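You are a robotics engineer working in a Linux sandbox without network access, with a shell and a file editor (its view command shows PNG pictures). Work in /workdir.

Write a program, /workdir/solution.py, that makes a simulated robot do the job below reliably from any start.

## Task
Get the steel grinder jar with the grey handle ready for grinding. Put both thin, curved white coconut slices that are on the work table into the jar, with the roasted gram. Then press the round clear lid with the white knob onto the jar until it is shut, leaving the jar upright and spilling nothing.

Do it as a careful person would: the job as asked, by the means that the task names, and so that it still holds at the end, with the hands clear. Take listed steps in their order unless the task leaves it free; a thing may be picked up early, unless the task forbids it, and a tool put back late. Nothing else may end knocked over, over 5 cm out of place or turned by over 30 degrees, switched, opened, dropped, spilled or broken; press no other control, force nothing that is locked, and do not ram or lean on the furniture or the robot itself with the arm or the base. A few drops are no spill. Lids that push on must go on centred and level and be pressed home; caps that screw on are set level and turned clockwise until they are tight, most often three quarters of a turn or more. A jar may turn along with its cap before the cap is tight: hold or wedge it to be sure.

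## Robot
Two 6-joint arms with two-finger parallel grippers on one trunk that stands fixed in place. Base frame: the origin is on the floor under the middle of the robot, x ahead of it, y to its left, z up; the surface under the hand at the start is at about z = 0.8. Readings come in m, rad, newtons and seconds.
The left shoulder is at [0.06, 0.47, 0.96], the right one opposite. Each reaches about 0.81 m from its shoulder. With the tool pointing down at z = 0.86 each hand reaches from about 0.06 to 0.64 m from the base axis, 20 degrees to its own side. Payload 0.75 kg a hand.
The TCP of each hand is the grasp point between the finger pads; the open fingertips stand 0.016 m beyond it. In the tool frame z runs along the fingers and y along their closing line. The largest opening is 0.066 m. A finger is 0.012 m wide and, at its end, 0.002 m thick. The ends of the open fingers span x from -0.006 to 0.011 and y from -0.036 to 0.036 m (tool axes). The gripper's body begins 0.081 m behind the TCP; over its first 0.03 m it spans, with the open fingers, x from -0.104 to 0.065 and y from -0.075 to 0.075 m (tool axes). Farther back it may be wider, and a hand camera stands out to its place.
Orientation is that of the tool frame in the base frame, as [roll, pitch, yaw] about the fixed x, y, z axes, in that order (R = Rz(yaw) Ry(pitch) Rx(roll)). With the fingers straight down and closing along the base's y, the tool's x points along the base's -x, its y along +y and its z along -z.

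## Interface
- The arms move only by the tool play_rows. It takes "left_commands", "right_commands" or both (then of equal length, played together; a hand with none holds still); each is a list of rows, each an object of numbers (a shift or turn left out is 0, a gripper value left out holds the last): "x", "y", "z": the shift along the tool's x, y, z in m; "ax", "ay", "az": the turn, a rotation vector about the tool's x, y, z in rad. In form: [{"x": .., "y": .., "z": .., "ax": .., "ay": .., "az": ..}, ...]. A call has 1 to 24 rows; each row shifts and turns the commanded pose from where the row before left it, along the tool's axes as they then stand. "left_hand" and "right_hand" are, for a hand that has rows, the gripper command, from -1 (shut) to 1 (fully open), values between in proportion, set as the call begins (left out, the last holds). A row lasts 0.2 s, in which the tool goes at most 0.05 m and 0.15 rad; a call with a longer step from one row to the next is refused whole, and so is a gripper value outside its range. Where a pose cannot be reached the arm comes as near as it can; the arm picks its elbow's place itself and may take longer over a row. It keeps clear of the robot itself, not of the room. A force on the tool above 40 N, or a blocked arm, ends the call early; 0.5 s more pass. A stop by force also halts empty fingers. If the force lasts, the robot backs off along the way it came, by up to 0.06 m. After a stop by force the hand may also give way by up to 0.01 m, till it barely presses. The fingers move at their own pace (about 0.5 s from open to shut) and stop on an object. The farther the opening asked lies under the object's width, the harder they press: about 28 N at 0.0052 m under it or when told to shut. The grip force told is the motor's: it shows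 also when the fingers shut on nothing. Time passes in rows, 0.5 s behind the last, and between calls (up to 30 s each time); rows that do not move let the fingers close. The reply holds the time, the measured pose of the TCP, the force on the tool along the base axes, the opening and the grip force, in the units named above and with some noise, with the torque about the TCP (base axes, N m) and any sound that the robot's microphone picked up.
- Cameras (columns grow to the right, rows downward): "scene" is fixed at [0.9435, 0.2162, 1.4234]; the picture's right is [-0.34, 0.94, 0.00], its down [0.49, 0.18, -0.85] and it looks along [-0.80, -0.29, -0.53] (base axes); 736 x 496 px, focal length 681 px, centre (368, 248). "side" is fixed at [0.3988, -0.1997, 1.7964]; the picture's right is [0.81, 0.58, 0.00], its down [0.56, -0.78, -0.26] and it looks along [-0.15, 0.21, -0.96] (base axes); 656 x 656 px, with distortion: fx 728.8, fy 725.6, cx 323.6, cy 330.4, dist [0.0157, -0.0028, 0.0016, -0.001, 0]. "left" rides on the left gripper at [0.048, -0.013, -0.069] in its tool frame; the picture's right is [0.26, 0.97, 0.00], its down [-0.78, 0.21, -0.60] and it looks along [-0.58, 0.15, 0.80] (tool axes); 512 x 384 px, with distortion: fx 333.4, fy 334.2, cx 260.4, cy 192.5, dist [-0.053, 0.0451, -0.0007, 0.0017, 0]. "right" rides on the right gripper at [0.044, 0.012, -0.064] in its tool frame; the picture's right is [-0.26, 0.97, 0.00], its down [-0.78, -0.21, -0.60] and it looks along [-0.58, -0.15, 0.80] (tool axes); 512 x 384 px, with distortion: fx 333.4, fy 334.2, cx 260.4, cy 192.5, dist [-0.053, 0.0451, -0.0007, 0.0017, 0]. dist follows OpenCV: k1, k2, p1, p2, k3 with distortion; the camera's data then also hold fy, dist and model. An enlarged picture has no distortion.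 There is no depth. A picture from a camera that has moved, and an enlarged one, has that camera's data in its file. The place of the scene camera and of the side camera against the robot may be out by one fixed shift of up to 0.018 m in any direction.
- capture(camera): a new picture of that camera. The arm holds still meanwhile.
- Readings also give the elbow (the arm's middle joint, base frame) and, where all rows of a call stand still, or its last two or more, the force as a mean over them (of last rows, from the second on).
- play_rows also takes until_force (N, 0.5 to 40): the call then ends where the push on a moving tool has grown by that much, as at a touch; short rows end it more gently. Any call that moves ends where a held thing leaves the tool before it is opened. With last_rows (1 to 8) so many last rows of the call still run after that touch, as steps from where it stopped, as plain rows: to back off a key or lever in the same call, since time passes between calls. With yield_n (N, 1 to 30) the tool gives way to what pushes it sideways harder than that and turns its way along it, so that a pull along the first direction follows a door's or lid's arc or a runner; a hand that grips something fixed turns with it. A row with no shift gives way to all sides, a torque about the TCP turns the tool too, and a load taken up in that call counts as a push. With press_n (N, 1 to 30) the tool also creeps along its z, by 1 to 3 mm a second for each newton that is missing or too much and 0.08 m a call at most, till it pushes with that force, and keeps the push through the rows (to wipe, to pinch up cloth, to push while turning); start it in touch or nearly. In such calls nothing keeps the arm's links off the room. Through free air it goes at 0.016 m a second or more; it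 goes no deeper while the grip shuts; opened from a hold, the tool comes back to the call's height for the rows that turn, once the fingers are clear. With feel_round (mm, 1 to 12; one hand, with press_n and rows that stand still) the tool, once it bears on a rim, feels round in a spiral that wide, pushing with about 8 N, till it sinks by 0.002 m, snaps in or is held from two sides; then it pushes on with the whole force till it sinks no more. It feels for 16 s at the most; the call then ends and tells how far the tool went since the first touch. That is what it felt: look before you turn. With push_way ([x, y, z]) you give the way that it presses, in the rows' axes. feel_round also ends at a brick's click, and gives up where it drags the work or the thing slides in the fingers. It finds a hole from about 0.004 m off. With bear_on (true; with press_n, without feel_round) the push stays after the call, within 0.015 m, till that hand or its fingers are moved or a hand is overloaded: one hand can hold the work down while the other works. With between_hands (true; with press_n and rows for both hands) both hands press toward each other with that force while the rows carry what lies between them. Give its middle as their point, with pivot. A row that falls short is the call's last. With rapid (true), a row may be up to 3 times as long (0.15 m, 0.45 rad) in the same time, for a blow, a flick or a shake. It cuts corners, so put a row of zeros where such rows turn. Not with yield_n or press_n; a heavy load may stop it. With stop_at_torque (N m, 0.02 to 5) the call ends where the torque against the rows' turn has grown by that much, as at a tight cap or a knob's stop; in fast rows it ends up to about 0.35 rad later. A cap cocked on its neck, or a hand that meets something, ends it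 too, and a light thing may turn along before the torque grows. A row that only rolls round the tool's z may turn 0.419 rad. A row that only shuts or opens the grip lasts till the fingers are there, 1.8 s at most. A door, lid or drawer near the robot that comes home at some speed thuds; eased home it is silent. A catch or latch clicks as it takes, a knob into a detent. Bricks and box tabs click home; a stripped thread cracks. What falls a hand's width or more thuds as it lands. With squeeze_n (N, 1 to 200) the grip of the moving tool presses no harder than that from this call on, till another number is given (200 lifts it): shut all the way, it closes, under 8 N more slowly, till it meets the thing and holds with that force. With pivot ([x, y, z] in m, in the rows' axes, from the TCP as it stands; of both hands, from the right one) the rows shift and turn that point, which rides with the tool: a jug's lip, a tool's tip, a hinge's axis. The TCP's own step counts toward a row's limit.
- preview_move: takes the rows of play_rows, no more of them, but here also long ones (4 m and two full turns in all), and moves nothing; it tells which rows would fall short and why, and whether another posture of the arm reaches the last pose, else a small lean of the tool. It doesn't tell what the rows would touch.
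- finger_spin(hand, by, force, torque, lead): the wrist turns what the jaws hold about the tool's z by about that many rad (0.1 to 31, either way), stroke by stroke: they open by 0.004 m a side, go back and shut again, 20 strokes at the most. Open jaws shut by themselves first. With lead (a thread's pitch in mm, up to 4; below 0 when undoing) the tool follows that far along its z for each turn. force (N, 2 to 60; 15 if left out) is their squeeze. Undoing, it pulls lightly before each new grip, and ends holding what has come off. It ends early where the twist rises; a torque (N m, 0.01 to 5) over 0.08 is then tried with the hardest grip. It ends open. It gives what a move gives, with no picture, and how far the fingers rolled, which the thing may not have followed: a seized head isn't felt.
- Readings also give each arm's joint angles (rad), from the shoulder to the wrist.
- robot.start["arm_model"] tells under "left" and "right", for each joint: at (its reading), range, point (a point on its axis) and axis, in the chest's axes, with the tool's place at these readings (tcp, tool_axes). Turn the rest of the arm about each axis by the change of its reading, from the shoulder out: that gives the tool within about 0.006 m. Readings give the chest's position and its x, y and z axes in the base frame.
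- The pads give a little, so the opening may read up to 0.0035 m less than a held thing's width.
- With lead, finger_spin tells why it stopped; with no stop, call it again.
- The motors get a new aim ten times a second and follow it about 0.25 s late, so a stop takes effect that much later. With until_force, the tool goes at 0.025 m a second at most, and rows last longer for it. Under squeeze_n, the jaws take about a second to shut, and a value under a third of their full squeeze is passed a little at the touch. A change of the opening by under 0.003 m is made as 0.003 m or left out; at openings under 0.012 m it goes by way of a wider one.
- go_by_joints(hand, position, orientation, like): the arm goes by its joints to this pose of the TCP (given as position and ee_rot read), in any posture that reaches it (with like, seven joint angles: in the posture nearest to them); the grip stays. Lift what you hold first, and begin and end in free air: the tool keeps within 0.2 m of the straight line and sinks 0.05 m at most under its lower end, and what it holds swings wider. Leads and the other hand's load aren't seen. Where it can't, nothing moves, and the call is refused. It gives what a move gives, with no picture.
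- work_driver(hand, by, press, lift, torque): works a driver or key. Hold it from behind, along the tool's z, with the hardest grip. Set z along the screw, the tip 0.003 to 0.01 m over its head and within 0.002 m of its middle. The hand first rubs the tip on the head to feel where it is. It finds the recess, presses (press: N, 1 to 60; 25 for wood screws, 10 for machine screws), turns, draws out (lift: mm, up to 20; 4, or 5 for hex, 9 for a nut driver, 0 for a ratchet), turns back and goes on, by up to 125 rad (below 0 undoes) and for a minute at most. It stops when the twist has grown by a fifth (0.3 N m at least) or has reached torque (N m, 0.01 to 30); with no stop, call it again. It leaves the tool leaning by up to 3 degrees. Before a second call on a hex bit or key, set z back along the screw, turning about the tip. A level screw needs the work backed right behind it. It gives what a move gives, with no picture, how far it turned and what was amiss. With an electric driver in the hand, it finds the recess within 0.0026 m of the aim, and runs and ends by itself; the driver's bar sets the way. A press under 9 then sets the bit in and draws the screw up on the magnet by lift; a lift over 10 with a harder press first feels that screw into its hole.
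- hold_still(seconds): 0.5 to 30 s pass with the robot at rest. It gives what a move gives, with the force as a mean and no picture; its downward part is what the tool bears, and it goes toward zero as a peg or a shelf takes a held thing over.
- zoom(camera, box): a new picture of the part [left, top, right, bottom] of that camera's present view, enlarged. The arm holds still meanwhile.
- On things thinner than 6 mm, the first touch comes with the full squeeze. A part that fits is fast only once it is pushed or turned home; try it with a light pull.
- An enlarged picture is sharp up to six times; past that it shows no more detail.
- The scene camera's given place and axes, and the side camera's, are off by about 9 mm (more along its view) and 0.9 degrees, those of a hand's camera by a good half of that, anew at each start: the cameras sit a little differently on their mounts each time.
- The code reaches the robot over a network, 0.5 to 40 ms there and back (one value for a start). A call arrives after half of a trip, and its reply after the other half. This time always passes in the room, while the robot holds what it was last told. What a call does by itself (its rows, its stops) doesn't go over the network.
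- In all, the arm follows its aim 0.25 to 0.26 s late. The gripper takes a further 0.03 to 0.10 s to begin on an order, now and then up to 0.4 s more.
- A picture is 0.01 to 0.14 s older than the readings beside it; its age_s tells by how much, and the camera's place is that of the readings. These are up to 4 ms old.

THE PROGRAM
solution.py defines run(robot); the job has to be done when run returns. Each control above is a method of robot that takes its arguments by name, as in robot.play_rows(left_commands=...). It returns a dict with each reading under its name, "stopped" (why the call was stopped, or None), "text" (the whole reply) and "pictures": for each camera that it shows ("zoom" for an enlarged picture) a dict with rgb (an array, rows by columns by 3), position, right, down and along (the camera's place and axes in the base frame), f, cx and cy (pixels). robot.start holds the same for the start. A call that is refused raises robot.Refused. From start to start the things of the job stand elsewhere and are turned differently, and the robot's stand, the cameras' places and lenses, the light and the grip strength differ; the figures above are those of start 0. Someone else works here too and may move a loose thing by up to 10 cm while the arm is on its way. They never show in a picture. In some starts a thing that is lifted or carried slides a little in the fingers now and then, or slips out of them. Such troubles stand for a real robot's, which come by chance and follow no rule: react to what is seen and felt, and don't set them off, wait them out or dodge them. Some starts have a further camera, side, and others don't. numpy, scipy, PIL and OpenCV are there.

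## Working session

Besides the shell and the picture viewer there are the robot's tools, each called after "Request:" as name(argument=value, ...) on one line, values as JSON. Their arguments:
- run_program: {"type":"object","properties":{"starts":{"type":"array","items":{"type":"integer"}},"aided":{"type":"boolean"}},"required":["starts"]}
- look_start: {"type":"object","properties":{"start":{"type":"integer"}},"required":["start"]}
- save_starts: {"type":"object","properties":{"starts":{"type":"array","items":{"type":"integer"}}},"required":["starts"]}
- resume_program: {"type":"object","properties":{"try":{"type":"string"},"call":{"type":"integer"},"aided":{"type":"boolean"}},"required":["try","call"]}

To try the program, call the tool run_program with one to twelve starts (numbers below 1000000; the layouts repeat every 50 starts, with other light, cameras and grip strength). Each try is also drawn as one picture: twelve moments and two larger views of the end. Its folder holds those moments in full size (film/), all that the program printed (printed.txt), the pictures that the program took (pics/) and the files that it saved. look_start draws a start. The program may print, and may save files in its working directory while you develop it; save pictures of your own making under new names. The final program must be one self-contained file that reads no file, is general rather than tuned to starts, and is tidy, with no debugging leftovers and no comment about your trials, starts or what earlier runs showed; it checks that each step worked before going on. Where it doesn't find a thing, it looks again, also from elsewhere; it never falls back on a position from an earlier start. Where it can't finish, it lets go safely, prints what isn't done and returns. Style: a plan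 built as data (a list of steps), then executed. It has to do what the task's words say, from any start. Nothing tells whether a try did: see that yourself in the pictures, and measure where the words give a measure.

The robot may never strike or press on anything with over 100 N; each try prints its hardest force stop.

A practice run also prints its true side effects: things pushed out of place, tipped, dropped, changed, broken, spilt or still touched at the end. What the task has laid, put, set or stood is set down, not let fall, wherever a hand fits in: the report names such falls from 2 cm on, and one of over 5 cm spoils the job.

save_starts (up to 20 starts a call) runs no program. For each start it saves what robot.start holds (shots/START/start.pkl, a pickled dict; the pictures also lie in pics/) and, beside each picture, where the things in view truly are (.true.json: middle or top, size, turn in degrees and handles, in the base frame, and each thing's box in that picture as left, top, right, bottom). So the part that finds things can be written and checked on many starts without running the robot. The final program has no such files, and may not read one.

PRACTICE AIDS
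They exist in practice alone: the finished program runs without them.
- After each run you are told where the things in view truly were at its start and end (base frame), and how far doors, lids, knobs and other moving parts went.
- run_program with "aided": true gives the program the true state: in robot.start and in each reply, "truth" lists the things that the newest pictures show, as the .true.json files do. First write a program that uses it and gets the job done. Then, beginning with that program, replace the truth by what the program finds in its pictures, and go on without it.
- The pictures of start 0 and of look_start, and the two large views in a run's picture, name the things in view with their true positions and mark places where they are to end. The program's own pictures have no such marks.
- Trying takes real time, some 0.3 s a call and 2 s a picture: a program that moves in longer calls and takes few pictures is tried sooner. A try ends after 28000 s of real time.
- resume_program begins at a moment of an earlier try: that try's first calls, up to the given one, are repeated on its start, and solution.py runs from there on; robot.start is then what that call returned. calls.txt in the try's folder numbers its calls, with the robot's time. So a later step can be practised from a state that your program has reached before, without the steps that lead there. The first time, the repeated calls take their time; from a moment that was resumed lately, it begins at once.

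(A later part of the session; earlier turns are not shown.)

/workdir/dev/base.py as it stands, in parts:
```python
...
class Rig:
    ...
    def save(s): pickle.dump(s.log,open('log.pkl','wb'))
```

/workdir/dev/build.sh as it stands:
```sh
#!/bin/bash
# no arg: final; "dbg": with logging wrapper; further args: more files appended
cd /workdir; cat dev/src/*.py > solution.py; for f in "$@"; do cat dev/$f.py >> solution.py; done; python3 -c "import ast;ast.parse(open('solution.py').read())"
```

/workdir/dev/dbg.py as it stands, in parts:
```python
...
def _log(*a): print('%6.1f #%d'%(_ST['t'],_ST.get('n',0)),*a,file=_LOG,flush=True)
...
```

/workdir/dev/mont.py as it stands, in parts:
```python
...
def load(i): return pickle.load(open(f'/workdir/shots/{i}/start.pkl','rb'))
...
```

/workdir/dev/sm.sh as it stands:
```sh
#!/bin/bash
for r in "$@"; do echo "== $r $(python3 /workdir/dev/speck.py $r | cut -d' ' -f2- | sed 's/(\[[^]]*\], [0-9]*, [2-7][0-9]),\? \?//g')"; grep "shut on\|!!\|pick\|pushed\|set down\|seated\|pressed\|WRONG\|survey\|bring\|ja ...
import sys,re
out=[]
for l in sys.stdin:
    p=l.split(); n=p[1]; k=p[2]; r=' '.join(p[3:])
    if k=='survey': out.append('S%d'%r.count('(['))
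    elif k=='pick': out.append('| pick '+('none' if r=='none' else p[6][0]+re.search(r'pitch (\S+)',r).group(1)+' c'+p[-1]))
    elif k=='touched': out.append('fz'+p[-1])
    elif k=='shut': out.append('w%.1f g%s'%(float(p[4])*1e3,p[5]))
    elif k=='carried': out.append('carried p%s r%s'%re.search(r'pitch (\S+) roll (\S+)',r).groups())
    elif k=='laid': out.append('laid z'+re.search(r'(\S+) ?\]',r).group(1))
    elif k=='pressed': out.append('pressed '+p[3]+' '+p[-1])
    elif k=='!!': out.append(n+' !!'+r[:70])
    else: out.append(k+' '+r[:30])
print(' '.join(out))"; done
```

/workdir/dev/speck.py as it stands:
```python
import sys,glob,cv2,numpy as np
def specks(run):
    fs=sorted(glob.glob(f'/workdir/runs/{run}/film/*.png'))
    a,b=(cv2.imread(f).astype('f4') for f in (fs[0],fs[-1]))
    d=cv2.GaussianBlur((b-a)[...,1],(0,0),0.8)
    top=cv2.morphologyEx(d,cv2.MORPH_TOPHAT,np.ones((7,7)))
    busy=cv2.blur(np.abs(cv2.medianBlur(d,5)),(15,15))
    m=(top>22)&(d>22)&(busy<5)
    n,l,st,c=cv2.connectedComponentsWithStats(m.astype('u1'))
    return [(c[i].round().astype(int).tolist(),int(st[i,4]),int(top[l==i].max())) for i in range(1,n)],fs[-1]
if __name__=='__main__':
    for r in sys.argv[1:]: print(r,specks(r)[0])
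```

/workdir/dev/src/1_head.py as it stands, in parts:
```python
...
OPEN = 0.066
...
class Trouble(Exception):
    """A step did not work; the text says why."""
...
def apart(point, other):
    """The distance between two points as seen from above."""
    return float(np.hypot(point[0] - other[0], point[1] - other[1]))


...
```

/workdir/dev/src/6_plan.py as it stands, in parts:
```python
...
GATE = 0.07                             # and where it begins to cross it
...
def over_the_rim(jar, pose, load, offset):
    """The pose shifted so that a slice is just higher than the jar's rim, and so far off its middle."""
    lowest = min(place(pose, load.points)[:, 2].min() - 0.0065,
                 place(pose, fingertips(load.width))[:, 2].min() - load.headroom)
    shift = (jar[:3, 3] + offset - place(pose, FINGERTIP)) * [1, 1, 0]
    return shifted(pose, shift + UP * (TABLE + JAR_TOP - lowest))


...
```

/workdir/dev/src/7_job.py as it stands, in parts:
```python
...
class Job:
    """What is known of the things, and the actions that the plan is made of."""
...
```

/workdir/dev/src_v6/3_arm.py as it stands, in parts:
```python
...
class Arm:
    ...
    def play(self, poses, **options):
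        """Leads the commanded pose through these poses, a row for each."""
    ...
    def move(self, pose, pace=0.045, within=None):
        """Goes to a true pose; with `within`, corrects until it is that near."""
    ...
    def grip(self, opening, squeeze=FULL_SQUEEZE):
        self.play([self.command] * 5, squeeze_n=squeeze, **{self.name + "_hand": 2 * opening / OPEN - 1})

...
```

```bash
cd /workdir; dev/sm.sh 049_start{25,21,2,16,24,28,4}; grep -B30 -A8 -m1 '!!' runs/049_start2/log.txt | cut -c1-150; grep "truth coco" runs/049_start28/log.txt | tail -22; python3 - <<'E'
import json,glob,collections
C=collections.Counter()
for f in glob.glob('shots/*/pics/*.true.json'):
    d=json.load(open(f)); d=d if isinstance(d,list) else d.get('things',d)
    for t in d: C[t['name']]+=1
print(C)
E
```

```text
== 049_start25 []
S2 | pick r0 c4.2 fz5.65 w9.6 g8.3 #66 !!carry the right arm was stopped in row 4 (right hand): the held thing  S2 | pick none fz4.07 pushed  S2 | pick none fz3.45 pushed  S2 | pick r0 c0.6 fz3.8 w41.9 g6.7 carried p30 r0 laid z94.4 in jar: seen 0 true 1 WRONG in jar: seen 0 true 1 WRONG S1 | pick r0 c2.3 fz3.46 w6.4 g9.4 #414 !!carry the right arm was stopped in row 13 (right hand): the held thing in jar: seen 0 true 1 WRONG S1 | pick r0 c0.3 fz4.27 w6.1 g8.9 carried p29 r-10 laid z88.2 | pick l0 c0.0 bring 0.4s True seated True pressed True 3.5]
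== 049_start21 []
S2 | pick r0 c0.6 fz4.05 w42.2 g5.1 carried p0 r0 set down S2 | pick l0 c0.1 fz3.71 w42.5 g5.9 carried p0 r0 laid z83. | pick r0 c0.5 fz3.22 w6.5 g7.9 carried p28 r20 laid z91.3 | pick l0 c0.0 bring 0.4s True seated True pressed True -3.4]
== 049_start2 []
S2 | pick r0 c0.4 fz5.09 w6.9 g4.7 carried p0 r10 #74 !!lay_slice the right arm was stopped in row 5 (right hand): the held th S1 | pick none fz3.6 pushed  S1 | pick r0 c1.1 fz6.5 w42.0 g7.2 carried p10 r0 laid z84.1 | pick l-10 c0.7 bring 0.4s True seated True pressed True -9.5]
== 049_start16 []
S2 | pick r0 c2.5 fz5.26 w42.9 g6.4 carried p10 r0 laid z86.1 | pick none fz4.46 pushed  S1 | pick r0 c0.2 fz4.95 w6.4 g7.4 carried p0 r-10 laid z84.7 | pick l0 c0.0 bring 0.4s True seated True pressed True 0.2]
== 049_start24 []
S2 | pick none fz3.46 pushed  S2 | pick r0 c0.9 fz4.3 w42.9 g5.9 carried p0 r0 laid z83. | pick r0 c0.2 fz5.11 w7.0 g7.2 carried p0 r0 laid z83. | pick l-10 c0.5 bring 0.3s True seated True pressed True -2.6]
== 049_start28 []
S2 | pick none fz3.9 pushed  S2 | pick r0 c0.4 fz3.84 w42.6 g5.4 carried p10 r0 laid z85.7 | pick r0 c0.0 fz4.68 w7.2 g8.2 carried p0 r10 laid z84.7 | pick l0 c0.0 bring 0.3s True seated True pressed True 3.1]
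== 049_start4 [([378, 218], 14, 123), ]
S2 | pick none fz3.5 pushed  S2 | pick r0 c3.8 fz4.75 w42.1 g6.9 carried p0 r0 laid z83. | pick r0 c1.2 fz4.76 w5.9 g8.7 carried p0 r0 laid z83. | pick l0 c0.0 bring 0.4s True seated True pressed True -4.2]
 145.3 #61       truth coconut slice0.052 [ 0.427 -0.156  0.805] 6 -57.0
 145.3 #61 shut on 0.0069 4.7
 147.4 #62      r [ 427.5 -156.6  822.3] F [ 1.9  2.9 -7.3] w 0.0057 g 8.2  
 147.4 #62       truth coconut slice0.052 [ 0.423 -0.158  0.811] 18 -55.0
 148.6 #63      r [ 431.3 -155.3  829.6] F [ 5.2  3.9 -5.1] w 0.0057 g 9.0  
 148.6 #63       truth coconut slice0.052 [ 0.427 -0.157  0.818] 19 -54.0
 148.6 #63 lifted 0.0057
 151.1 #64      r [ 430.4 -156.6  858.6] F [-1.9 -1.1 -9.8] w 0.0057 g 8.6  
 151.1 #64       truth coconut slice0.052 [ 0.426 -0.157  0.848] 19 -55.0
 153.1 #65      r [ 410.5 -137.5  861. ] F [10.4  7.5 -5.1] w 0.0057 g 8.5  
 153.1 #65       truth coconut slice0.052 [ 0.405 -0.139  0.85 ] 19 -36.0
 155.8 #66      r [ 406.6 -140.9  937. ] F [12.6 12.2 -0.8] w 0.0057 g 8.6  
 155.8 #66       truth coconut slice0.052 [ 0.402 -0.14   0.927] 29 -34.0
 155.8 #66 carried [  37.5 -140.1  119.9] pitch 0 roll 10 twist -1.3
 155.8 #67 look 16 right  touch [-1.   0.9  1.   0.9  0.6 -0.6]
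 155.8 #68 look 17 left zoom 3.0 touch [ 0.4 -0.8  0.2  0.8 -2.3  0.5]
 155.8 #68   fit 2 jar 2 (array([368. ,   2.7, 800. ]), array([0., 0.]))
 155.8 #68 jar True [368.    2.7]
 159.4 #69      r [386.8 -70.1 934.9] F [-13.1 -16.2  -4.1] w 0.0057 g 8.1  
 159.4 #69       truth coconut slice0.052 [ 0.383 -0.069  0.925] 29 -35.0
 160.3 #70      r [387.4 -69.5 935.6] F [-13.8 -15.   -3.4] w 0.0057 g 8.4  
 160.3 #70       truth coconut slice0.052 [ 0.383 -0.069  0.926] 29 -35.0
 161.9 #71      r [382.9 -52.7 935.3] F [-13.  -16.9  -4.5] w 0.0057 g 8.6  
 161.9 #71       truth coconut slice0.052 [ 0.379 -0.052  0.925] 29 -34.0
 163.6 #72      r [374.8 -25.2 934.9] F [-14.2 -19.   -4.7] w 0.0057 g 8.5  
 163.6 #72       truth coconut slice0.052 [ 0.371 -0.024  0.925] 29 -34.0
 165.2 #73      r [375.8 -24.  920.1] F [2.4 4.3 6.5] w 0.0057 g 8.5  
 165.2 #73       truth coconut slice0.052 [ 0.372 -0.023  0.91 ] 29 -35.0
 167.1 #74      r [376.3  -3.  901.2] F [-3.5 -5.  -1.7] w 0.0 g 24.0 stopped in row 5 (right hand): the held thing left the tool; the commanded pose 
 167.1 #74       truth coconut slice0.052 [ 0.372 -0.015  0.861] 168 -17.0
 167.1 #74 !! lay_slice the right arm was stopped in row 5 (right hand): the held thing left the tool; the commanded pose is now the measured one
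 168.7 #75      l [ 309.6  223.3 1115.1] F [-5.39  3.27 -6.97] w 0.066 g 0.2  
 168.7 #75       truth coconut slice0.052 [ 0.372 -0.015  0.86 ] 171 -18.0
 170.2 #76      r [376.3  -2.9 901.4] F [-3.07 -4.12 -1.9 ] w 0.0 g 23.6  
 171.9 #77      r [376.3  -2.9 901.5] F [-2.74 -4.21 -1.28] w 0.018 g 0.0  
 173.7 #78      r [375.2  -4.7 923.9] F [-2.2 -1.6 -8.7] w 0.018 g 0.1  
 175.4 #79      r [376.1  -3.5 994.1] F [-2.2 -4.6 -7.9] w 0.018 g 0.0  
 180.8 #80      r [ 283.2 -413.6 1072.1] F [10.5  2.9  4.6] w 0.018 g 0.1  
 183.3 #81      r [ 257.8 -501.6 1081.2] F [ 3.6  0.8 -5. ] w 0.018 g 0.0  
 407.1 #201       truth coconut slice0.052 [0.293 0.068 0.874] 40 123.0
 409.7 #202       truth coconut slice0.052 [0.29  0.066 0.859] 53 121.0
 411.8 #203       truth coconut slice0.052 [0.29  0.066 0.859] 54 121.0
 415.5 #205       truth coconut slice0.043 [0.263 0.041 0.86 ] 23 146.0
 436.5 #219       truth coconut slice0.052 [0.29  0.066 0.859] 53 121.0
 440.4 #223       truth coconut slice0.052 [0.29  0.066 0.859] 52 121.0
 441.3 #224       truth coconut slice0.052 [0.289 0.066 0.859] 52 121.0
 443.1 #226       truth coconut slice0.043 [0.263 0.041 0.86 ] 22 146.0
 445.0 #228       truth coconut slice0.043 [0.262 0.041 0.86 ] 22 147.0
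 449.6 #231       truth coconut slice0.052 [0.289 0.066 0.859] 51 121.0
 457.0 #234       truth coconut slice0.052 [0.289 0.066 0.859] 50 121.0
 458.1 #236       truth coconut slice0.043 [0.262 0.041 0.86 ] 21 147.0
 458.1 #237       truth coconut slice0.043 [0.262 0.041 0.86 ] 22 147.0
 460.2 #240       truth coconut slice0.043 [0.262 0.041 0.86 ] 21 147.0
 464.6 #248       truth coconut slice0.043 [0.262 0.041 0.86 ] 22 148.0
 465.9 #249       truth coconut slice0.043 [0.262 0.041 0.86 ] 21 148.0
 467.4 #250       truth coconut slice0.052 [0.289 0.066 0.859] 49 120.0
 467.4 #250       truth coconut slice0.043 [0.262 0.042 0.859] 18 149.0
 468.6 #253       truth coconut slice0.052 [0.289 0.066 0.859] 48 120.0
 469.9 #254       truth coconut slice0.052 [0.295 0.07  0.85 ] 15 120.0
 469.9 #254       truth coconut slice0.043 [0.263 0.043 0.849] 7 150.0
 471.4 #255       truth coconut slice0.043 [0.263 0.043 0.849] 8 150.0
Counter({'coconut slice': 240, 'grinder jar': 120, 'lid latch': 120, 'jar spindle': 120, 'grinder jar lid': 112, 'tablespoon': 32, 'dough ball': 12, 'steel bowl': 8, 'kitchen scale tare button': 8, 'small steel plate': 4})
```

View /workdir/runs/049_start28/film.png

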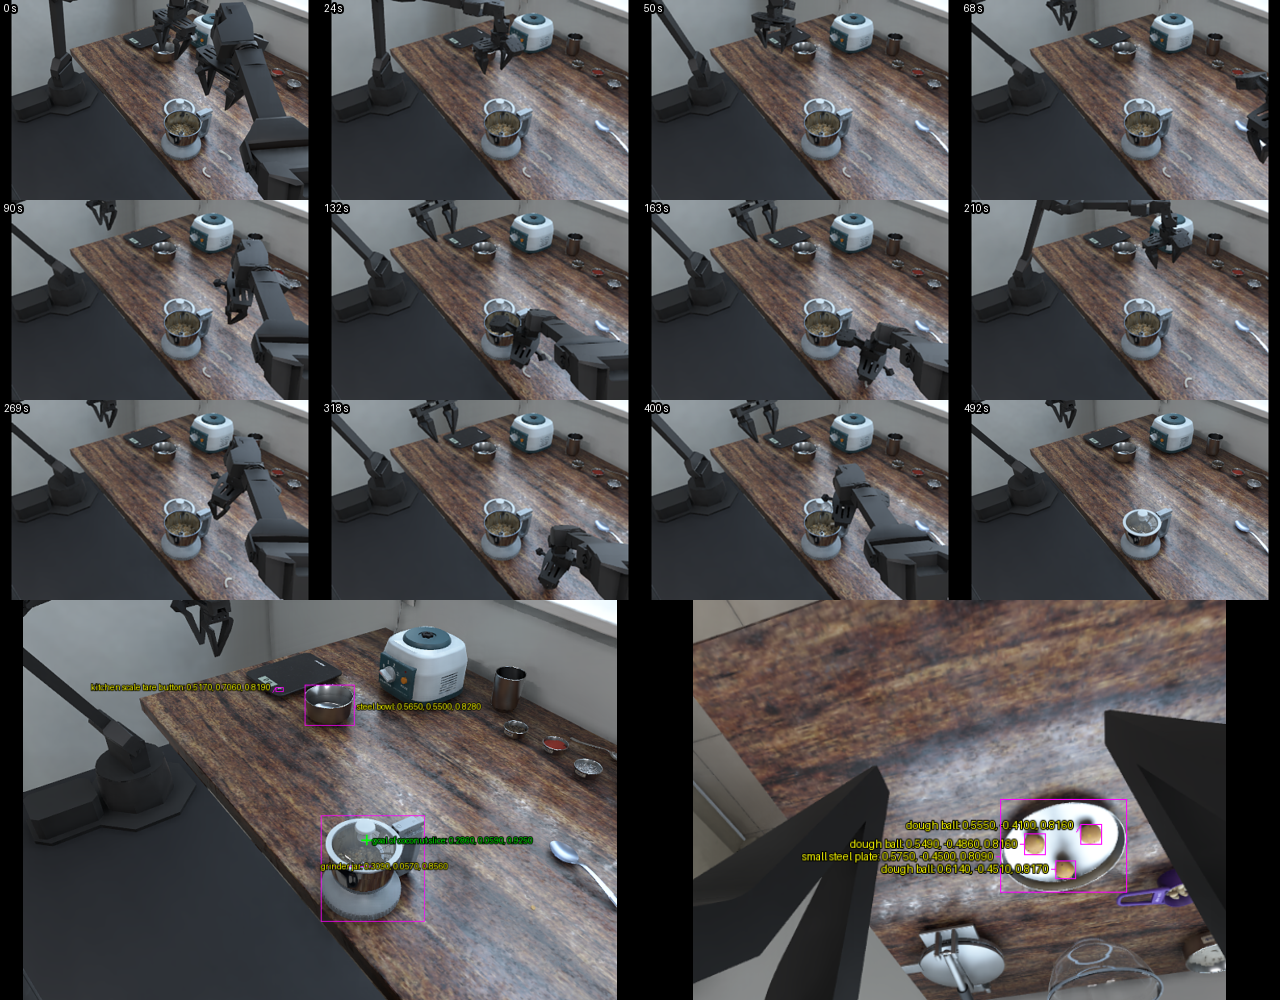

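```bash
cd /workdir; cat dev/speck.py; grep -v "      [lr] \|look\|fit " runs/049_start25/log.txt | awk 'NR<75' | cut -c1-190; grep -n "WRONG" -B1 runs/049_start25/log.txt | cut -c1-100
```

```text
import sys,glob,cv2,numpy as np
def specks(run):
    fs=sorted(glob.glob(f'/workdir/runs/{run}/film/*.png'))
    a,b=(cv2.imread(f).astype('f4') for f in (fs[0],fs[-1]))
    d=cv2.GaussianBlur((b-a)[...,1],(0,0),0.8)
    top=cv2.morphologyEx(d,cv2.MORPH_TOPHAT,np.ones((7,7)))
    busy=cv2.blur(np.abs(cv2.medianBlur(d,5)),(15,15))
    m=(top>22)&(d>22)&(busy<5)
    n,l,st,c=cv2.connectedComponentsWithStats(m.astype('u1'))
    return [(c[i].round().astype(int).tolist(),int(st[i,4]),int(top[l==i].max())) for i in range(1,n)],fs[-1]
if __name__=='__main__':
    for r in sys.argv[1:]: print(r,specks(r)[0])
   0.0 #0       truth coconut slice0.052 [ 0.523 -0.091  0.803] 34 -23.0
   0.0 #0       truth coconut slice0.043 [0.228 0.011 0.803] 8 110.0
   0.0 #0       truth grinder jar lid [0.39  0.25  0.823] 0 -90.0
   0.0 #0       truth jar spindle [0.384 0.091 0.831] None None
 102.9 #39 calib 5.2s edge 211.3
 102.9 #39 survey 7.0s jar [380.5  84.8] -164 lid [389.  241.4 800. ] [([510.9, -101.6], [35.3, 52.7, 7.2], 0.33), ([217.4, 11.8], [17.6, 45.8, 7.2], 0.33)]
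 102.9 #39 pick 0.8s open 0.022 right [497.7 -94.6 816. ] pitch 0 roll 0 twist 1.8 cost 4.2
 126.5 #48 jar True [380.6  83.9]
 130.5 #51 shows True
 139.4 #58 lowered [ 0.7  0.9  1.   7.3 -6.5 -1.3]
 145.4 #62 touched [1.4 1.7 1.1] 5.65
 148.2 #63       truth coconut slice0.052 [ 0.524 -0.091  0.803] 35 -23.0
 148.2 #63 shut on 0.0096 8.3
 149.7 #64       truth coconut slice0.052 [ 0.521 -0.093  0.807] 35 -23.0
 150.8 #65       truth coconut slice0.052 [ 0.523 -0.091  0.814] 35 -23.0
 150.8 #65 lifted 0.0093
 153.5 #66       truth coconut slice0.052 [ 0.521 -0.098  0.803] 154 -141.0
 153.5 #66 !! carry the right arm was stopped in row 4 (right hand): the held thing left the tool; the commanded pose is now the measured one
 272.9 #111 survey 6.1s jar [379.9  85. ] -164 lid [389.1 241.4 800. ] [([217.6, 11.7], [18.2, 46.2, 7.1], 0.38), ([516.7, -109.1], [35.1, 56.5, 7.6], 0.29)]
 272.9 #111 pick none
 292.1 #120 jar True [380.1  84.8]
 297.5 #123 shows True
 310.2 #132 lowered [ 0.2 -0.2  1.1  3.2 -0.4 -1.1]
 315.9 #136 touched [2.  1.9 3.1] 4.07
 328.0 #145 lowered [-0.7  0.3 -0.7  3.5  1.6  0.9]
 331.6 #147       truth coconut slice0.043 [0.235 0.005 0.803] 8 99.0
 333.2 #148       truth coconut slice0.043 [ 0.241 -0.002  0.803] 8 93.0
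 335.1 #149       truth coconut slice0.043 [ 0.249 -0.007  0.803] 8 92.0
 336.8 #150       truth coconut slice0.043 [ 0.253 -0.01   0.803] 1 91.0
 338.3 #151       truth coconut slice0.043 [ 0.255 -0.014  0.803] 1 90.0
 339.9 #152       truth coconut slice0.043 [ 0.264 -0.023  0.803] 2 90.0
 341.6 #153       truth coconut slice0.043 [ 0.27  -0.029  0.803] 8 89.0
 350.1 #156 pushed
 461.5 #196 survey 6.4s jar [380.1  84.9] -164 lid [389.  241.4 800. ] [([260.2, -26.3], [18.0, 46.1, 7.4], 0.53), ([517.4, -108.8], [32.2, 55.1, 6.4], 0.31)]
 461.5 #196 pick none
 481.0 #205 jar True [380.3  84.2]
 485.9 #208 shows True
 494.8 #217 lowered [-0.8  0.9  1.6  4.   2.6 -0.3]
 499.0 #220 touched [-0.8  1.   1.7] 3.45
 508.5 #229 lowered [-0.5 -0.4  0.2 -1.1  2.4 -4.2]
 511.1 #231       truth coconut slice0.043 [ 0.273 -0.032  0.803] 7 85.0
 512.6 #232       truth coconut slice0.043 [ 0.278 -0.039  0.803] 8 74.0
 514.2 #233       truth coconut slice0.043 [ 0.282 -0.048  0.803] 8 59.0
 515.5 #234       truth coconut slice0.043 [ 0.287 -0.056  0.803] 8 44.0
 516.8 #235       truth coconut slice0.043 [ 0.292 -0.065  0.803] 8 34.0
 518.1 #236       truth coconut slice0.043 [ 0.294 -0.075  0.803] 8 18.0
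 520.1 #237       truth coconut slice0.043 [ 0.295 -0.078  0.803] 8 13.0
 521.6 #238       truth coconut slice0.043 [ 0.296 -0.079  0.803] 10 12.0
 524.7 #239       truth coconut slice0.043 [ 0.296 -0.08   0.803] 8 12.0
 527.8 #240 pushed
 641.7 #282 survey 6.7s jar [380.   84.9] -164 lid [389.  241.5 800. ] [([293.5, -75.5], [18.2, 46.7, 7.5], 0.6), ([517.4, -108.8], [32.6, 55.4, 6.5], 0.31)]
 641.7 #282 pick 0.4s open 0.066 right [292.4 -88.5 816. ] pitch 0 roll 0 twist -2.7 cost 0.6
 663.6 #291 jar True [380.8  84.1]
 667.7 #294 shows True
 676.5 #303 lowered [-0.3  1.2  0.9  5.2 -0.3  5.3]
 680.6 #306 touched [0.7 2.7 1.1] 3.8
 683.9 #307       truth coconut slice0.043 [ 0.297 -0.079  0.803] 7 12.0
 683.9 #307 shut on 0.0419 6.7
 685.5 #308       truth coconut slice0.043 [ 0.295 -0.084  0.805] 8 12.0
 686.8 #309       truth coconut slice0.043 [ 0.298 -0.08   0.818] 7 12.0
 686.8 #309 lifted 0.0416
 688.2 #310       truth coconut slice0.043 [ 0.298 -0.079  0.846] 7 12.0
 693.6 #311       truth coconut slice0.043 [ 0.323 -0.064  0.858] 8 95.0
 698.7 #312       truth coconut slice0.043 [ 0.35  -0.054  0.851] 8 167.0
 703.4 #313       truth coconut slice0.043 [ 0.348 -0.055  0.921] 38 163.0
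 703.4 #313 carried [ -37.5 -140.1  117.5] pitch 30 roll 0 twist 0.1
 703.4 #315 jar True [380.9  84.4]
 706.5 #316       truth coconut slice0.043 [0.368 0.017 0.923] 37 163.0
 707.4 #317       truth coconut slice0.043 [0.368 0.019 0.922] 37 163.0
 708.7 #318       truth coconut slice0.043 [0.37  0.035 0.922] 37 163.0
 710.2 #319       truth coconut slice0.043 [0.377 0.055 0.922] 37 164.0
 711.5 #320       truth coconut slice0.043 [0.377 0.057 0.914] 38 163.0
 713.8 #321       truth coconut slice0.043 [0.393 0.102 0.889] 37 163.0
 715.0 #322       truth coconut slice0.043 [0.394 0.103 0.885] 37 163.0
419- 733.9 #335 look 69 left zoom 2.2 touch [-0.   1.4  0.6  2.3 -0.9 -1.1]
420: 733.9 #335 in jar: seen 0 true 1 WRONG
--
475- 863.2 #384 look 85 left zoom 2.1 touch [ 0.1  1.5  0.4  2.4 -0.5 -1. ]
476: 863.2 #384 in jar: seen 0 true 1 WRONG
--
582-1050.8 #468 look 105 left zoom 2.1 touch [ 0.1  1.3  0.7  2.4 -0.7 -0.9]
583:1050.8 #468 in jar: seen 0 true 1 WRONG
```

```bash
cd /workdir; cat dev/vl.py; cat > /tmp/v.py <<'E'
exec(open('dev/vl.py').read())
from PIL import Image
D=pickle.load(open('runs/049_start25/views.pkl','rb'))['extra']
ims=[d['rgb'] for d in D if 'count' in d]
print(len(ims),[i.shape for i in ims])
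fs=sorted(__import__('glob').glob('runs/049_start4/film/*.png'))
a=np.array(Image.open(fs[0]).convert('RGB')); b=np.array(Image.open(fs[-1]).convert('RGB'))
crop=lambda x:cv2.resize(x[218-48:218+48,378-64:378+64],(512,384),interpolation=cv2.INTER_CUBIC)
Image.fromarray(np.vstack([np.hstack([cv2.resize(i,(512,384)) for i in (ims[0],ims[-1])]),np.hstack([crop(a),crop(b)])])).save('dev/a.png')
E
python3 /tmp/v.py
```

```text
import sys,glob,pickle; sys.path.insert(0,'/workdir/dev')
src=''.join(open(f).read() for f in sorted(glob.glob('/workdir/dev/src/*.py')))
exec(compile(src,'src','exec'))
from mont import grid as mgrid, save, truth
np.set_printoptions(linewidth=200,suppress=True,precision=4)
def mk(d):
    v=View.__new__(View); v.__dict__.update(d); v.rgb=v.rgb.astype('f4'); return v
def loadv(run):
    D=pickle.load(open(f'/workdir/runs/{run}/views.pkl','rb'))
    return [mk(d) for d in D['survey']],[mk(d) for d in D['extra']],D['truth']
def u8(a): return np.ascontiguousarray(np.clip(a,0,255).astype('u1'))
def draw(im,v,pts,col=(255,0,0),sc=1):
    for u in v.pixels(pts):
        if abs(u).max()<5000: cv2.circle(im,tuple(np.round((u+0.5)*sc-0.5).astype(int).tolist()),0,col,-1)
def circ(c,r,z,n=120): return direction(np.linspace(0,2*np.pi,n,endpoint=False))*r+[c[0],c[1],z]
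4 [(384, 512, 3), (384, 512, 3), (384, 512, 3), (384, 512, 3)]
```

View /workdir/dev/a.png

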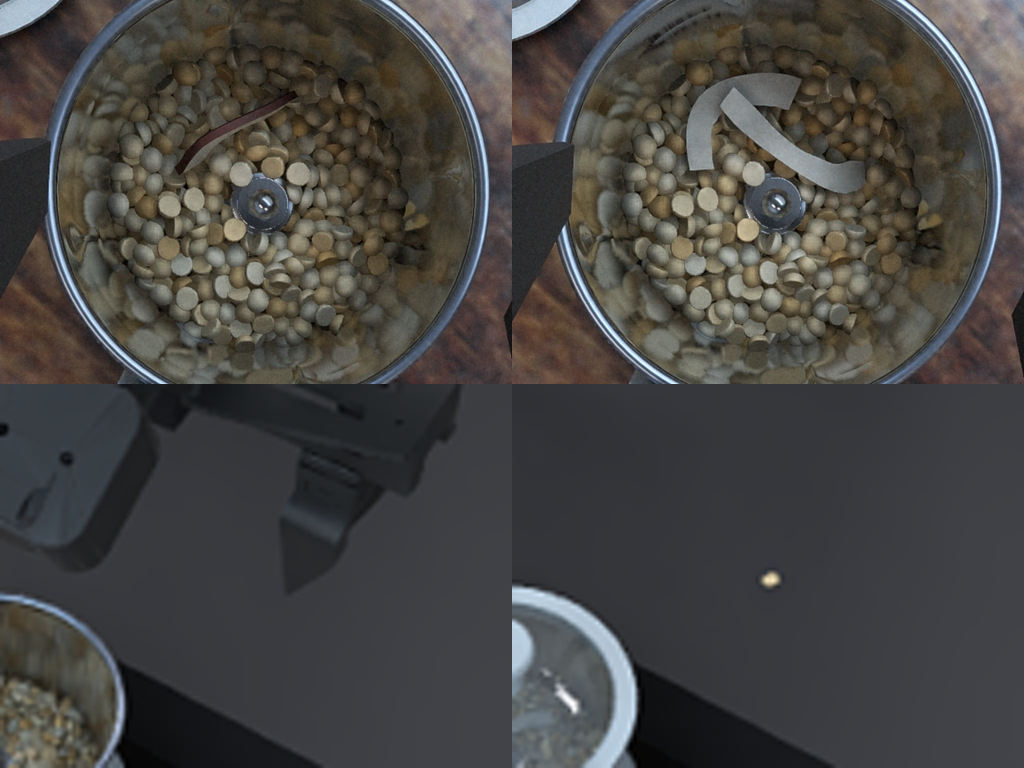

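```bash
cd /workdir; ls runs/049_start4/film; python3 - <<'E'
import glob,numpy as np
from PIL import Image
for f in sorted(glob.glob('runs/049_start4/film/*.png')):
    a=np.array(Image.open(f).convert('RGB')); print(f[-14:],a.shape,a[216:221,376:381].max((0,1)))
E
grep -v "look\|fit " runs/049_start4/log.txt | awk '$1>280' | grep -B14 -A8 "laid" | cut -c1-130;  grep -B24 -A3 "pressed" runs/049_start4/log.txt | grep -v "look\|fit " | cut -c1-150
```

```text
00_0s.png
01_25s.png
02_50s.png
03_75s.png
04_100s.png
05_139s.png
06_164s.png
07_212s.png
08_275s.png
09_347s.png
10_432s.png
11_510s.png
film/00_0s.png (400, 640, 3) [57 58 63]
ilm/01_25s.png (400, 640, 3) [56 61 65]
ilm/02_50s.png (400, 640, 3) [55 57 62]
ilm/03_75s.png (400, 640, 3) [57 59 63]
lm/04_100s.png (400, 640, 3) [57 59 63]
lm/05_139s.png (400, 640, 3) [57 59 64]
lm/06_164s.png (400, 640, 3) [57 59 64]
lm/07_212s.png (400, 640, 3) [55 57 61]
lm/08_275s.png (400, 640, 3) [57 58 63]
lm/09_347s.png (400, 640, 3) [56 58 62]
lm/10_432s.png (400, 640, 3) [228 213 173]
lm/11_510s.png (400, 640, 3) [227 211 172]
 347.8 #157      r [280.5  -7.7 918.5] F [1.3 3.2 5.5] w 0.042 g 6.3  
 347.8 #157       truth coconut slice0.043 [ 0.284 -0.009  0.907] 7 -102.0
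 349.9 #158      r [262.1  13.4 891.1] F [ -6.  -16.4   0.5] w 0.042 g 5.7  
 349.9 #158       truth coconut slice0.043 [0.266 0.012 0.879] 7 -101.0
 351.1 #159      r [262.3  15.6 886.1] F [ -8.3 -18.2  -1. ] w 0.042 g 6.3  
 351.1 #159       truth coconut slice0.043 [0.266 0.014 0.874] 7 -101.0
 352.4 #160      r [262.9  15.5 883.7] F [ 6.6 20.9  0.5] w 0.042 g 6.1  
 352.4 #160       truth coconut slice0.043 [0.267 0.014 0.872] 7 -101.0
 352.4 #160 lowered [-0.1  0.7  0.7  2.1 -3.7  2.6]
 354.2 #161      r [263.   15.4 883.8] F [ 5.99 16.24 -0.64] w 0.048 g 0.2  
 354.2 #161       truth coconut slice0.043 [ 0.279 -0.006  0.862] 16 -86.0
 355.9 #162      r [263.1  12.4 913.2] F [-0.5 -0.3 -9. ] w 0.048 g 0.1  
 355.9 #162       truth coconut slice0.043 [ 0.279 -0.006  0.862] 15 -86.0
 357.8 #163      r [264.1  15.7 994.2] F [-1.1 -5.4 -9.2] w 0.048 g 0.2  
 357.8 #163 laid [-0.9  0.5 83. ] cost 3.4
 359.6 #164      r [264.3  16.  995.1] F [-0.67 -3.96 -7.85] w 0.0659 g 0.0  
 361.8 #165      r [ 273.6    6.8 1006.1] F [12.9 23.   4.6] w 0.0659 g 0.1  
 361.8 #167 jar True [263.9  14.7]
 361.8 #168 in jar: seen 1 true 1 
 361.8 #168 count 1
 361.8 #168 pick 1.6s open 0.022 right [458.  -57.8 816. ] pitch 0 roll 0 twist -1.3 cost 1.2
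 365.5 #169      r [ 273.9    4.5 1006.1] F [ 2.22  4.99 -3.82] w 0.0223 g 0.1  
 368.7 #170      r [429.2 -83.9 991.3] F [-20.6 -21.4  -8.5] w 0.0223 g 0.0  
--
 410.8 #200       truth coconut slice0.052 [ 0.282 -0.009  0.907] 10 -11.0
 412.9 #201      r [263.4  13.8 892.6] F [ -6.7 -17.4   0. ] w 0.0059 g 9.0  
 412.9 #201       truth coconut slice0.052 [0.264 0.014 0.883] 10 -11.0
 414.1 #202      r [263.3  15.9 889.9] F [1.  4.4 5.4] w 0.0059 g 8.8  
 414.1 #202       truth coconut slice0.052 [0.264 0.017 0.88 ] 10 -11.0
 415.0 #203      r [261.9  14.5 882.7] F [ -5.4 -10.3   0.7] w 0.0059 g 8.1  
 415.0 #203       truth coconut slice0.052 [0.262 0.015 0.873] 10 -11.0
 415.0 #203 lowered [-1.2 -0.  -0.3 -1.6  3.6 -1.1]
 416.7 #204      r [261.7  13.9 882.1] F [-0.96 -0.93  3.41] w 0.0179 g 0.0  
 416.7 #204       truth coconut slice0.052 [0.26  0.012 0.862] 13 -28.0
 418.9 #205      r [260.9  12.1 912.9] F [-0.8 -0.5 -8.2] w 0.0179 g 0.1  
 418.9 #205       truth coconut slice0.043 [ 0.279 -0.006  0.861] 12 -87.0
 420.8 #206      r [262.1  15.5 990.9] F [-0.4 -1.6 -9.4] w 0.0179 g 0.1  
 420.8 #206       truth coconut slice0.052 [0.26  0.012 0.862] 12 -28.0
 420.8 #206 laid [-1.  0. 83.] cost 0.8
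 422.6 #207      r [263.   15.7 993.1] F [ 5.15 12.46 -1.73] w 0.0657 g 0.0  
 425.9 #208      r [ 274.1    5.  1009.2] F [13.  21.3  4. ] w 0.0657 g 0.0  
 425.9 #210 jar True [264.   14.7]
 425.9 #211 in jar: seen 2 true 2 
 425.9 #211 count 2
 425.9 #211 pick 0.0s open 0.055 left [385.1 197.7 845. ] pitch 0 roll 0 twist -0.3 cost 0.0
 431.9 #212      r [ 206.  -200.9 1110.6] F [ 6.  10.4  7.4] w 0.0657 g 0.1  
 433.6 #213      r [ 201.  -215.6 1119.5] F [5.8 8.3 4.5] w 0.0657 g 0.0  
 482.4 #258       truth jar spindle [0.266 0.015 0.831] None None
 483.4 #259      l [262.   13.1 945.3] F [-9.4 19.4 -2.8] w 0.0281 g 26.3  
 483.4 #259       truth coconut slice0.052 [0.259 0.011 0.861] 13 -30.0
 483.4 #259       truth coconut slice0.043 [ 0.279 -0.005  0.861] 10 -87.0
 483.4 #259       truth grinder jar lid [0.267 0.015 0.924] 1 -120.0
 483.4 #259       truth jar spindle [0.267 0.015 0.831] None None
 483.4 #259 lowered [-0.2 -0.2  0.4 -0.9  0.4 -0.3]
 483.4 #261       truth coconut slice0.052 [0.26  0.011 0.861] 13 -30.0
 483.4 #261 held lid [ -0.9  -0.9 100.2] [-0.26  0.38] in hand [ 2.3  0.4 45. ] [-0.36 -0.11]
 483.4 #261 seated True
 484.8 #262      l [263.2  10.6 945.3] F [-0.1 -4.9  8.2] w 0.0281 g 26.0  
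 484.8 #262       truth coconut slice0.052 [0.261 0.009 0.861] 14 -30.0
 484.8 #262       truth coconut slice0.043 [ 0.28  -0.007  0.86 ] 10 -86.0
 484.8 #262       truth grinder jar lid [0.268 0.013 0.924] 1 -120.0
 484.8 #262       truth jar spindle [0.268 0.013 0.831] None None
 485.7 #263      l [263.1  10.4 943.4] F [  8.1 -18.9  17.4] w 0.0281 g 26.0  ['heard: snap']
 485.7 #263       truth coconut slice0.052 [0.261 0.009 0.861] 13 -30.0
 485.7 #263       truth grinder jar lid [0.268 0.013 0.922] 0 -120.0
 486.8 #264      l [263.1  10.5 943.4] F [-3.9  8.5 -4.2] w 0.0281 g 26.0  
 486.8 #264 pressed True [-3.9  8.5 -4.2]
 488.6 #265      l [262.9  10.2 943.7] F [-4.13  8.99 -3.05] w 0.04 g 0.0  
 488.6 #265       truth coconut slice0.043 [ 0.28  -0.007  0.86 ] 9 -86.0
 489.9 #266      l [262.7  10.6 955.7] F [-2.1  4.8 -8. ] w 0.04 g 0.0  
```

```bash
cd /workdir
cat > dev/e24.py <<'E'

_lay=Job.lay_slice; _N=[0]
def _drop(job,arm,drop,outward):
    _N[0]+=1
    if _N[0]%3==0: return _lay(job,arm,drop,outward)
    r=np.random.default_rng(int(job.jar[0,3]*1e6)).uniform(.055,.085)
    arm.move(over_the_rim(job.jar,drop.pose,arm.load,max(GATE,r)*outward),.015)
    arm.move(over_the_rim(job.jar,drop.pose,arm.load,r*outward),.012)
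    arm.grip(min(arm.opening+.012,OPEN)); arm.play([arm.command]*5)
    _log('!! DROP r',round(r,3),[(k[-2:],round(apart(c,_ST['last']['jar spindle'][0]),3),c[2]) for k,(c,_) in _ST['last'].items() if k.startswith('coco')])
    raise Trouble('test drop')
Job.lay_slice=_drop
_KEEP=False
E
dev/build.sh dbg e24
```

```text
(no output)
```

Request:
run_program(starts=[0,3,6,12,23,26], aided=true)

```text
start 0: the program ran to its end; ended at 2175 s after 1045 calls; force stops 0; side effects: coconut was dropped, not set down; coconut slice was let fall 9 cm into its place; picture: runs/050_start0/film.png
truly, at the start (base frame, m): coconut slice middle [0.488, -0.195, 0.803], turned -31.0 degrees; grinder jar middle [0.295, 0.026, 0.856], turned 11.0 degrees; coconut slice middle [0.281, -0.123, 0.803], turned 107.0 degrees; lid latch middle [0.223, 0.012, 0.904], slid to 0.0 (shut 0.0, open 0.009); jar spindle middle [0.317, 0.03, 0.831], turned to -0.0 degrees (shut 0.0, open 360.0); grinder jar lid middle [0.39, 0.2, 0.823], turned -90.0 degrees
truly, at the end (base frame, m): coconut slice middle [0.33, 0.034, 0.859], turned 86.0 degrees; grinder jar middle [0.295, 0.026, 0.856], turned 12.0 degrees; coconut slice middle [0.328, 0.003, 0.858], turned 16.0 degrees; dough ball middle [0.549, -0.486, 0.816]; dough ball middle [0.555, -0.41, 0.816]; small steel plate middle [0.575, -0.45, 0.809], turned -90.0 degrees
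truly, parts that move: lid latch slides from 0 (shut) to 9 (open) mm: 0 at the start, 0 to 0 on the way, 0 at the end; jar spindle turns from 0 (shut) to 360 (open) degrees: -0 at the start, -0 to 0.1 on the way, 0.1 at the end
put the first slice into the jar: test drop
put the first slice into the jar: test drop
put the second slice into the jar: test drop
put the second slice into the jar: test drop
Done: both slices are in the jar and its lid is shut.

start 3: the program ran to its end; ended at 1779 s after 856 calls; force stops 0; side effects: coconut was dropped, not set down; coconut slice was let fall 5 cm into its place; picture: runs/050_start3/film.png
truly, at the start (base frame, m): coconut slice middle [0.434, -0.074, 0.803], turned -121.0 degrees; grinder jar middle [0.346, 0.043, 0.856], turned -177.0 degrees; coconut slice middle [0.372, -0.153, 0.803], turned 51.0 degrees; lid latch middle [0.419, 0.046, 0.904], slid to 0.0 (shut 0.0, open 0.009); jar spindle middle [0.323, 0.042, 0.831], turned to -0.0 degrees (shut 0.0, open 360.0); grinder jar lid middle [0.44, 0.2, 0.823], turned -90.0 degrees
truly, at the end (base frame, m): coconut slice middle [0.354, 0.044, 0.856], turned 98.0 degrees; grinder jar middle [0.344, 0.045, 0.856], turned -178.0 degrees; coconut slice middle [0.324, 0.048, 0.857], turned 128.0 degrees; steel bowl middle [0.615, 0.55, 0.828], turned -90.0 degrees; dough ball middle [0.599, -0.487, 0.816]
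truly, parts that move: lid latch slides from 0 (shut) to 9 (open) mm: 0 at the start, 0 to 0 on the way, 0 at the end; jar spindle turns from 0 (shut) to 360 (open) degrees: -0 at the start, -0 to -0 on the way, 0 at the end; kitchen scale tare button slides from 0 (shut) to 2 (open) mm: -0 at the start, -0 to -0 on the way, -0 at the end
put the first slice into the jar: test drop
put the first slice into the jar: test drop
put the second slice into the jar: test drop
put the second slice into the jar: test drop
Done: both slices are in the jar and its lid is shut.

start 6: the program ran to its end; ended at 1636 s after 779 calls; force stops 0; side effects: none; picture: runs/050_start6/film.png
truly, at the start (base frame, m): coconut slice middle [0.444, -0.089, 0.803], turned -71.0 degrees; grinder jar middle [0.383, 0.05, 0.856], turned 180.0 degrees; coconut slice middle [0.284, -0.122, 0.803], turned -26.0 degrees; lid latch middle [0.456, 0.049, 0.904], slid to 0.0 (shut 0.0, open 0.009); jar spindle middle [0.36, 0.05, 0.831], turned to -0.0 degrees (shut 0.0, open 360.0); grinder jar lid middle [0.44, 0.2, 0.823], turned -90.0 degrees
truly, at the end (base frame, m): coconut slice middle [0.379, 0.062, 0.859], turned 120.0 degrees; grinder jar middle [0.381, 0.052, 0.856], turned 180.0 degrees; coconut slice middle [0.367, 0.06, 0.858], turned 137.0 degrees; dough ball middle [0.599, -0.487, 0.816]; dough ball middle [0.605, -0.41, 0.816]
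truly, parts that move: lid latch slides from 0 (shut) to 9 (open) mm: 0 at the start, 0 to 0 on the way, 0 at the end; jar spindle turns from 0 (shut) to 360 (open) degrees: -0 at the start, -0 to -0 on the way, 0 at the end; pulse button slides from 0 (shut) to 4 (open) mm: -0 at the start, -0 to -0 on the way, -0 at the end; speed dial turns from 0 (shut) to 135 (open) degrees: 0 at the start, 0 to 0 on the way, 0 at the end
put the first slice into the jar: test drop
put the first slice into the jar: test drop
put the second slice into the jar: test drop
put the second slice into the jar: test drop
put the second slice into the jar: the fingers have missed the slice
Done: both slices are in the jar and its lid is shut.

start 12: the program ran to its end; ended at 3396 s after 1382 calls; force stops 0; side effects: coconut was dropped, not set down; coconut slice was let fall 12 cm into its place; picture: runs/050_start12/film.png
truly, at the start (base frame, m): coconut slice middle [0.45, -0.175, 0.803], turned 77.0 degrees; grinder jar middle [0.457, 0.073, 0.856], turned -166.0 degrees; coconut slice middle [0.33, -0.119, 0.803], turned -86.0 degrees; lid latch middle [0.528, 0.09, 0.904], slid to 0.0 (shut 0.0, open 0.009); grinder jar lid middle [0.39, 0.25, 0.823], turned -90.0 degrees; jar spindle middle [0.435, 0.068, 0.831], turned to -0.0 degrees (shut 0.0, open 360.0)
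truly, at the end (base frame, m): coconut slice middle [0.421, 0.089, 0.859], turned 31.0 degrees; grinder jar middle [0.458, 0.073, 0.856], turned -166.0 degrees; coconut slice middle [0.401, 0.005, 0.803], turned 173.0 degrees; dough ball middle [0.549, -0.436, 0.816]; grinder jar lid middle [0.39, 0.25, 0.823], turned -90.0 degrees; steel bowl middle [0.565, 0.6, 0.828], turned -90.0 degrees; dough ball middle [0.555, -0.36, 0.816]; small steel plate middle [0.575, -0.4, 0.809], turned -90.0 degrees; kitchen scale tare button middle [0.517, 0.755, 0.819], slid to -0.0 (shut 0.0, open 0.002)
truly, parts that move: lid latch slides from 0 (shut) to 9 (open) mm: 0 at the start, 0 to 0 on the way, 0 at the end; jar spindle turns from 0 (shut) to 360 (open) degrees: -0 at the start, -0 to 3.4 on the way, 3.3 at the end; kitchen scale tare button slides from 0 (shut) to 2 (open) mm: -0 at the start, -0 to -0 on the way, -0 at the end; pulse button slides from 0 (shut) to 4 (open) mm: -0 at the start, -0 to -0 on the way, -0 at the end
put the first slice into the jar: test drop
put the first slice into the jar: test drop
put the first slice into the jar: no hand can get at the slice
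put the first slice into the jar: no hand can get at the slice
put the first slice into the jar: no hand can get at the slice
put the first slice into the jar: no hand can get at the slice
put the second slice into the jar: no slice is in sight on the table
put the second slice into the jar: no hand can get at the slice
put the second slice into the jar: no slice is in sight on the table
put the second slice into the jar: no hand can get at the slice
put the second slice into the jar: no slice is in sight on the table
put the second slice into the jar: no hand can get at the slice
put the second slice into the jar: no slice is in sight on the table
put the second slice into the jar: no hand can get at the slice
put the second slice into the jar: no slice is in sight on the table
put the second slice into the jar: no hand can get at the slice
put the second slice into the jar: no hand can get at the slice
put the second slice into the jar: no slice is in sight on the table
put the second slice into the jar: no hand can get at the slice
put the second slice into the jar: no slice is in sight on the table
Not done: put the second slice into the jar; press the lid shut; take the hands clear.

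start 23: the program ran to its end; ended at 1585 s after 595 calls; force stops 0; side effects: coconut was dropped, not set down; coconut slice was let fall 10 cm into its place; picture: runs/050_start23/film.png
truly, at the start (base frame, m): coconut slice middle [0.416, 0.072, 0.803], turned 41.0 degrees; grinder jar middle [0.269, 0.069, 0.856], turned 77.0 degrees; coconut slice middle [0.403, 0.008, 0.803], turned 176.0 degrees; lid latch middle [0.252, -0.002, 0.904], slid to 0.0 (shut 0.0, open 0.009); grinder jar lid middle [0.39, 0.25, 0.823], turned -90.0 degrees; jar spindle middle [0.274, 0.091, 0.831], turned to -0.0 degrees (shut 0.0, open 360.0); tablespoon middle [0.621, -0.095, 0.809], turned -101.0 degrees
truly, at the end (base frame, m): coconut slice middle [0.416, 0.072, 0.803], turned 41.0 degrees; grinder jar middle [0.269, 0.069, 0.856], turned 77.0 degrees; coconut slice middle [0.231, -0.036, 0.801], turned -109.0 degrees; grinder jar lid middle [0.39, 0.25, 0.823], turned -90.0 degrees; dough ball middle [0.549, -0.436, 0.816]; dough ball middle [0.555, -0.36, 0.816]; small steel plate middle [0.575, -0.4, 0.809], turned -90.0 degrees
truly, parts that move: lid latch slides from 0 (shut) to 9 (open) mm: 0 at the start, 0 to 0 on the way, 0 at the end; jar spindle turns from 0 (shut) to 360 (open) degrees: -0 at the start, -0 to -0 on the way, -0 at the end; pulse button slides from 0 (shut) to 4 (open) mm: -0 at the start, -0 to -0 on the way, -0 at the end
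put the first slice into the jar: the left arm was stopped in row 5 (left hand): the held thing left the tool; the commanded pose is now the measured one
put the first slice into the jar: no hand can get at the slice
put the first slice into the jar: no hand can get at the slice
put the first slice into the jar: no hand can get at the slice
put the first slice into the jar: no hand can get at the slice
put the first slice into the jar: no hand can get at the slice
put the first slice into the jar: no hand can get at the slice
put the first slice into the jar: no hand can get at the slice
put the first slice into the jar: no hand can get at the slice
put the first slice into the jar: no hand can get at the slice
put the first slice into the jar: no hand can get at the slice
put the first slice into the jar: no hand can get at the slice
put the first slice into the jar: no hand can get at the slice
put the first slice into the jar: no hand can get at the slice
Not done: put the first slice into the jar; put the second slice into the jar; press the lid shut; take the hands clear.

start 26: the program ran to its end; ended at 2576 s after 1212 calls; force stops 0; side effects: none; picture: runs/050_start26/film.png
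truly, at the start (base frame, m): coconut slice middle [0.407, -0.014, 0.803], turned -98.0 degrees; grinder jar middle [0.333, 0.1, 0.856], turned 180.0 degrees; coconut slice middle [0.386, -0.162, 0.803], turned -33.0 degrees; lid latch middle [0.406, 0.099, 0.904], slid to 0.0 (shut 0.0, open 0.009); jar spindle middle [0.31, 0.1, 0.831], turned to -0.0 degrees (shut 0.0, open 360.0); grinder jar lid middle [0.39, 0.25, 0.823], turned -90.0 degrees; tablespoon middle [0.621, -0.095, 0.809], turned -101.0 degrees
truly, at the end (base frame, m): coconut slice middle [0.313, 0.134, 0.862], turned 161.0 degrees; grinder jar middle [0.331, 0.101, 0.856], turned 180.0 degrees; coconut slice middle [0.317, 0.119, 0.858], turned 127.0 degrees; dough ball middle [0.549, -0.436, 0.816]; dough ball middle [0.555, -0.36, 0.816]; steel bowl middle [0.565, 0.6, 0.828], turned -90.0 degrees; small steel plate middle [0.575, -0.4, 0.809], turned -90.0 degrees; kitchen scale tare button middle [0.517, 0.755, 0.819], slid to -0.0 (shut 0.0, open 0.002); dough ball middle [0.614, -0.401, 0.817]; grinder jar lid middle [0.309, 0.101, 0.922], turned -105.0 degrees
truly, parts that move: lid latch slides from 0 (shut) to 9 (open) mm: 0 at the start, 0 to 0 on the way, 0 at the end; jar spindle turns from 0 (shut) to 360 (open) degrees: -0 at the start, -0 to -0 on the way, 0 at the end; kitchen scale tare button slides from 0 (shut) to 2 (open) mm: -0 at the start, -0 to -0 on the way, -0 at the end; pulse button slides from 0 (shut) to 4 (open) mm: -0 at the start, -0 to -0 on the way, -0 at the end
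put the first slice into the jar: test drop
put the first slice into the jar: the right arm was stopped in row 8 (right hand): the held thing left the tool; the commanded pose is now the measured one
put the first slice into the jar: the jar is no longer in sight
put the first slice into the jar: the jar is no longer in sight
put the first slice into the jar: the jar is no longer in sight
put the first slice into the jar: the left arm was stopped in row 5 (left hand): the held thing left the tool; the commanded pose is now the measured one
put the first slice into the jar: the right arm was stopped in row 5 (right hand): the held thing left the tool; the commanded pose is now the measured one
put the first slice into the jar: the right arm was stopped in row 5 (right hand): the held thing left the tool; the commanded pose is now the measured one
put the first slice into the jar: test drop
put the second slice into the jar: test drop
put the second slice into the jar: test drop
Done: both slices are in the jar and its lid is shut.
```

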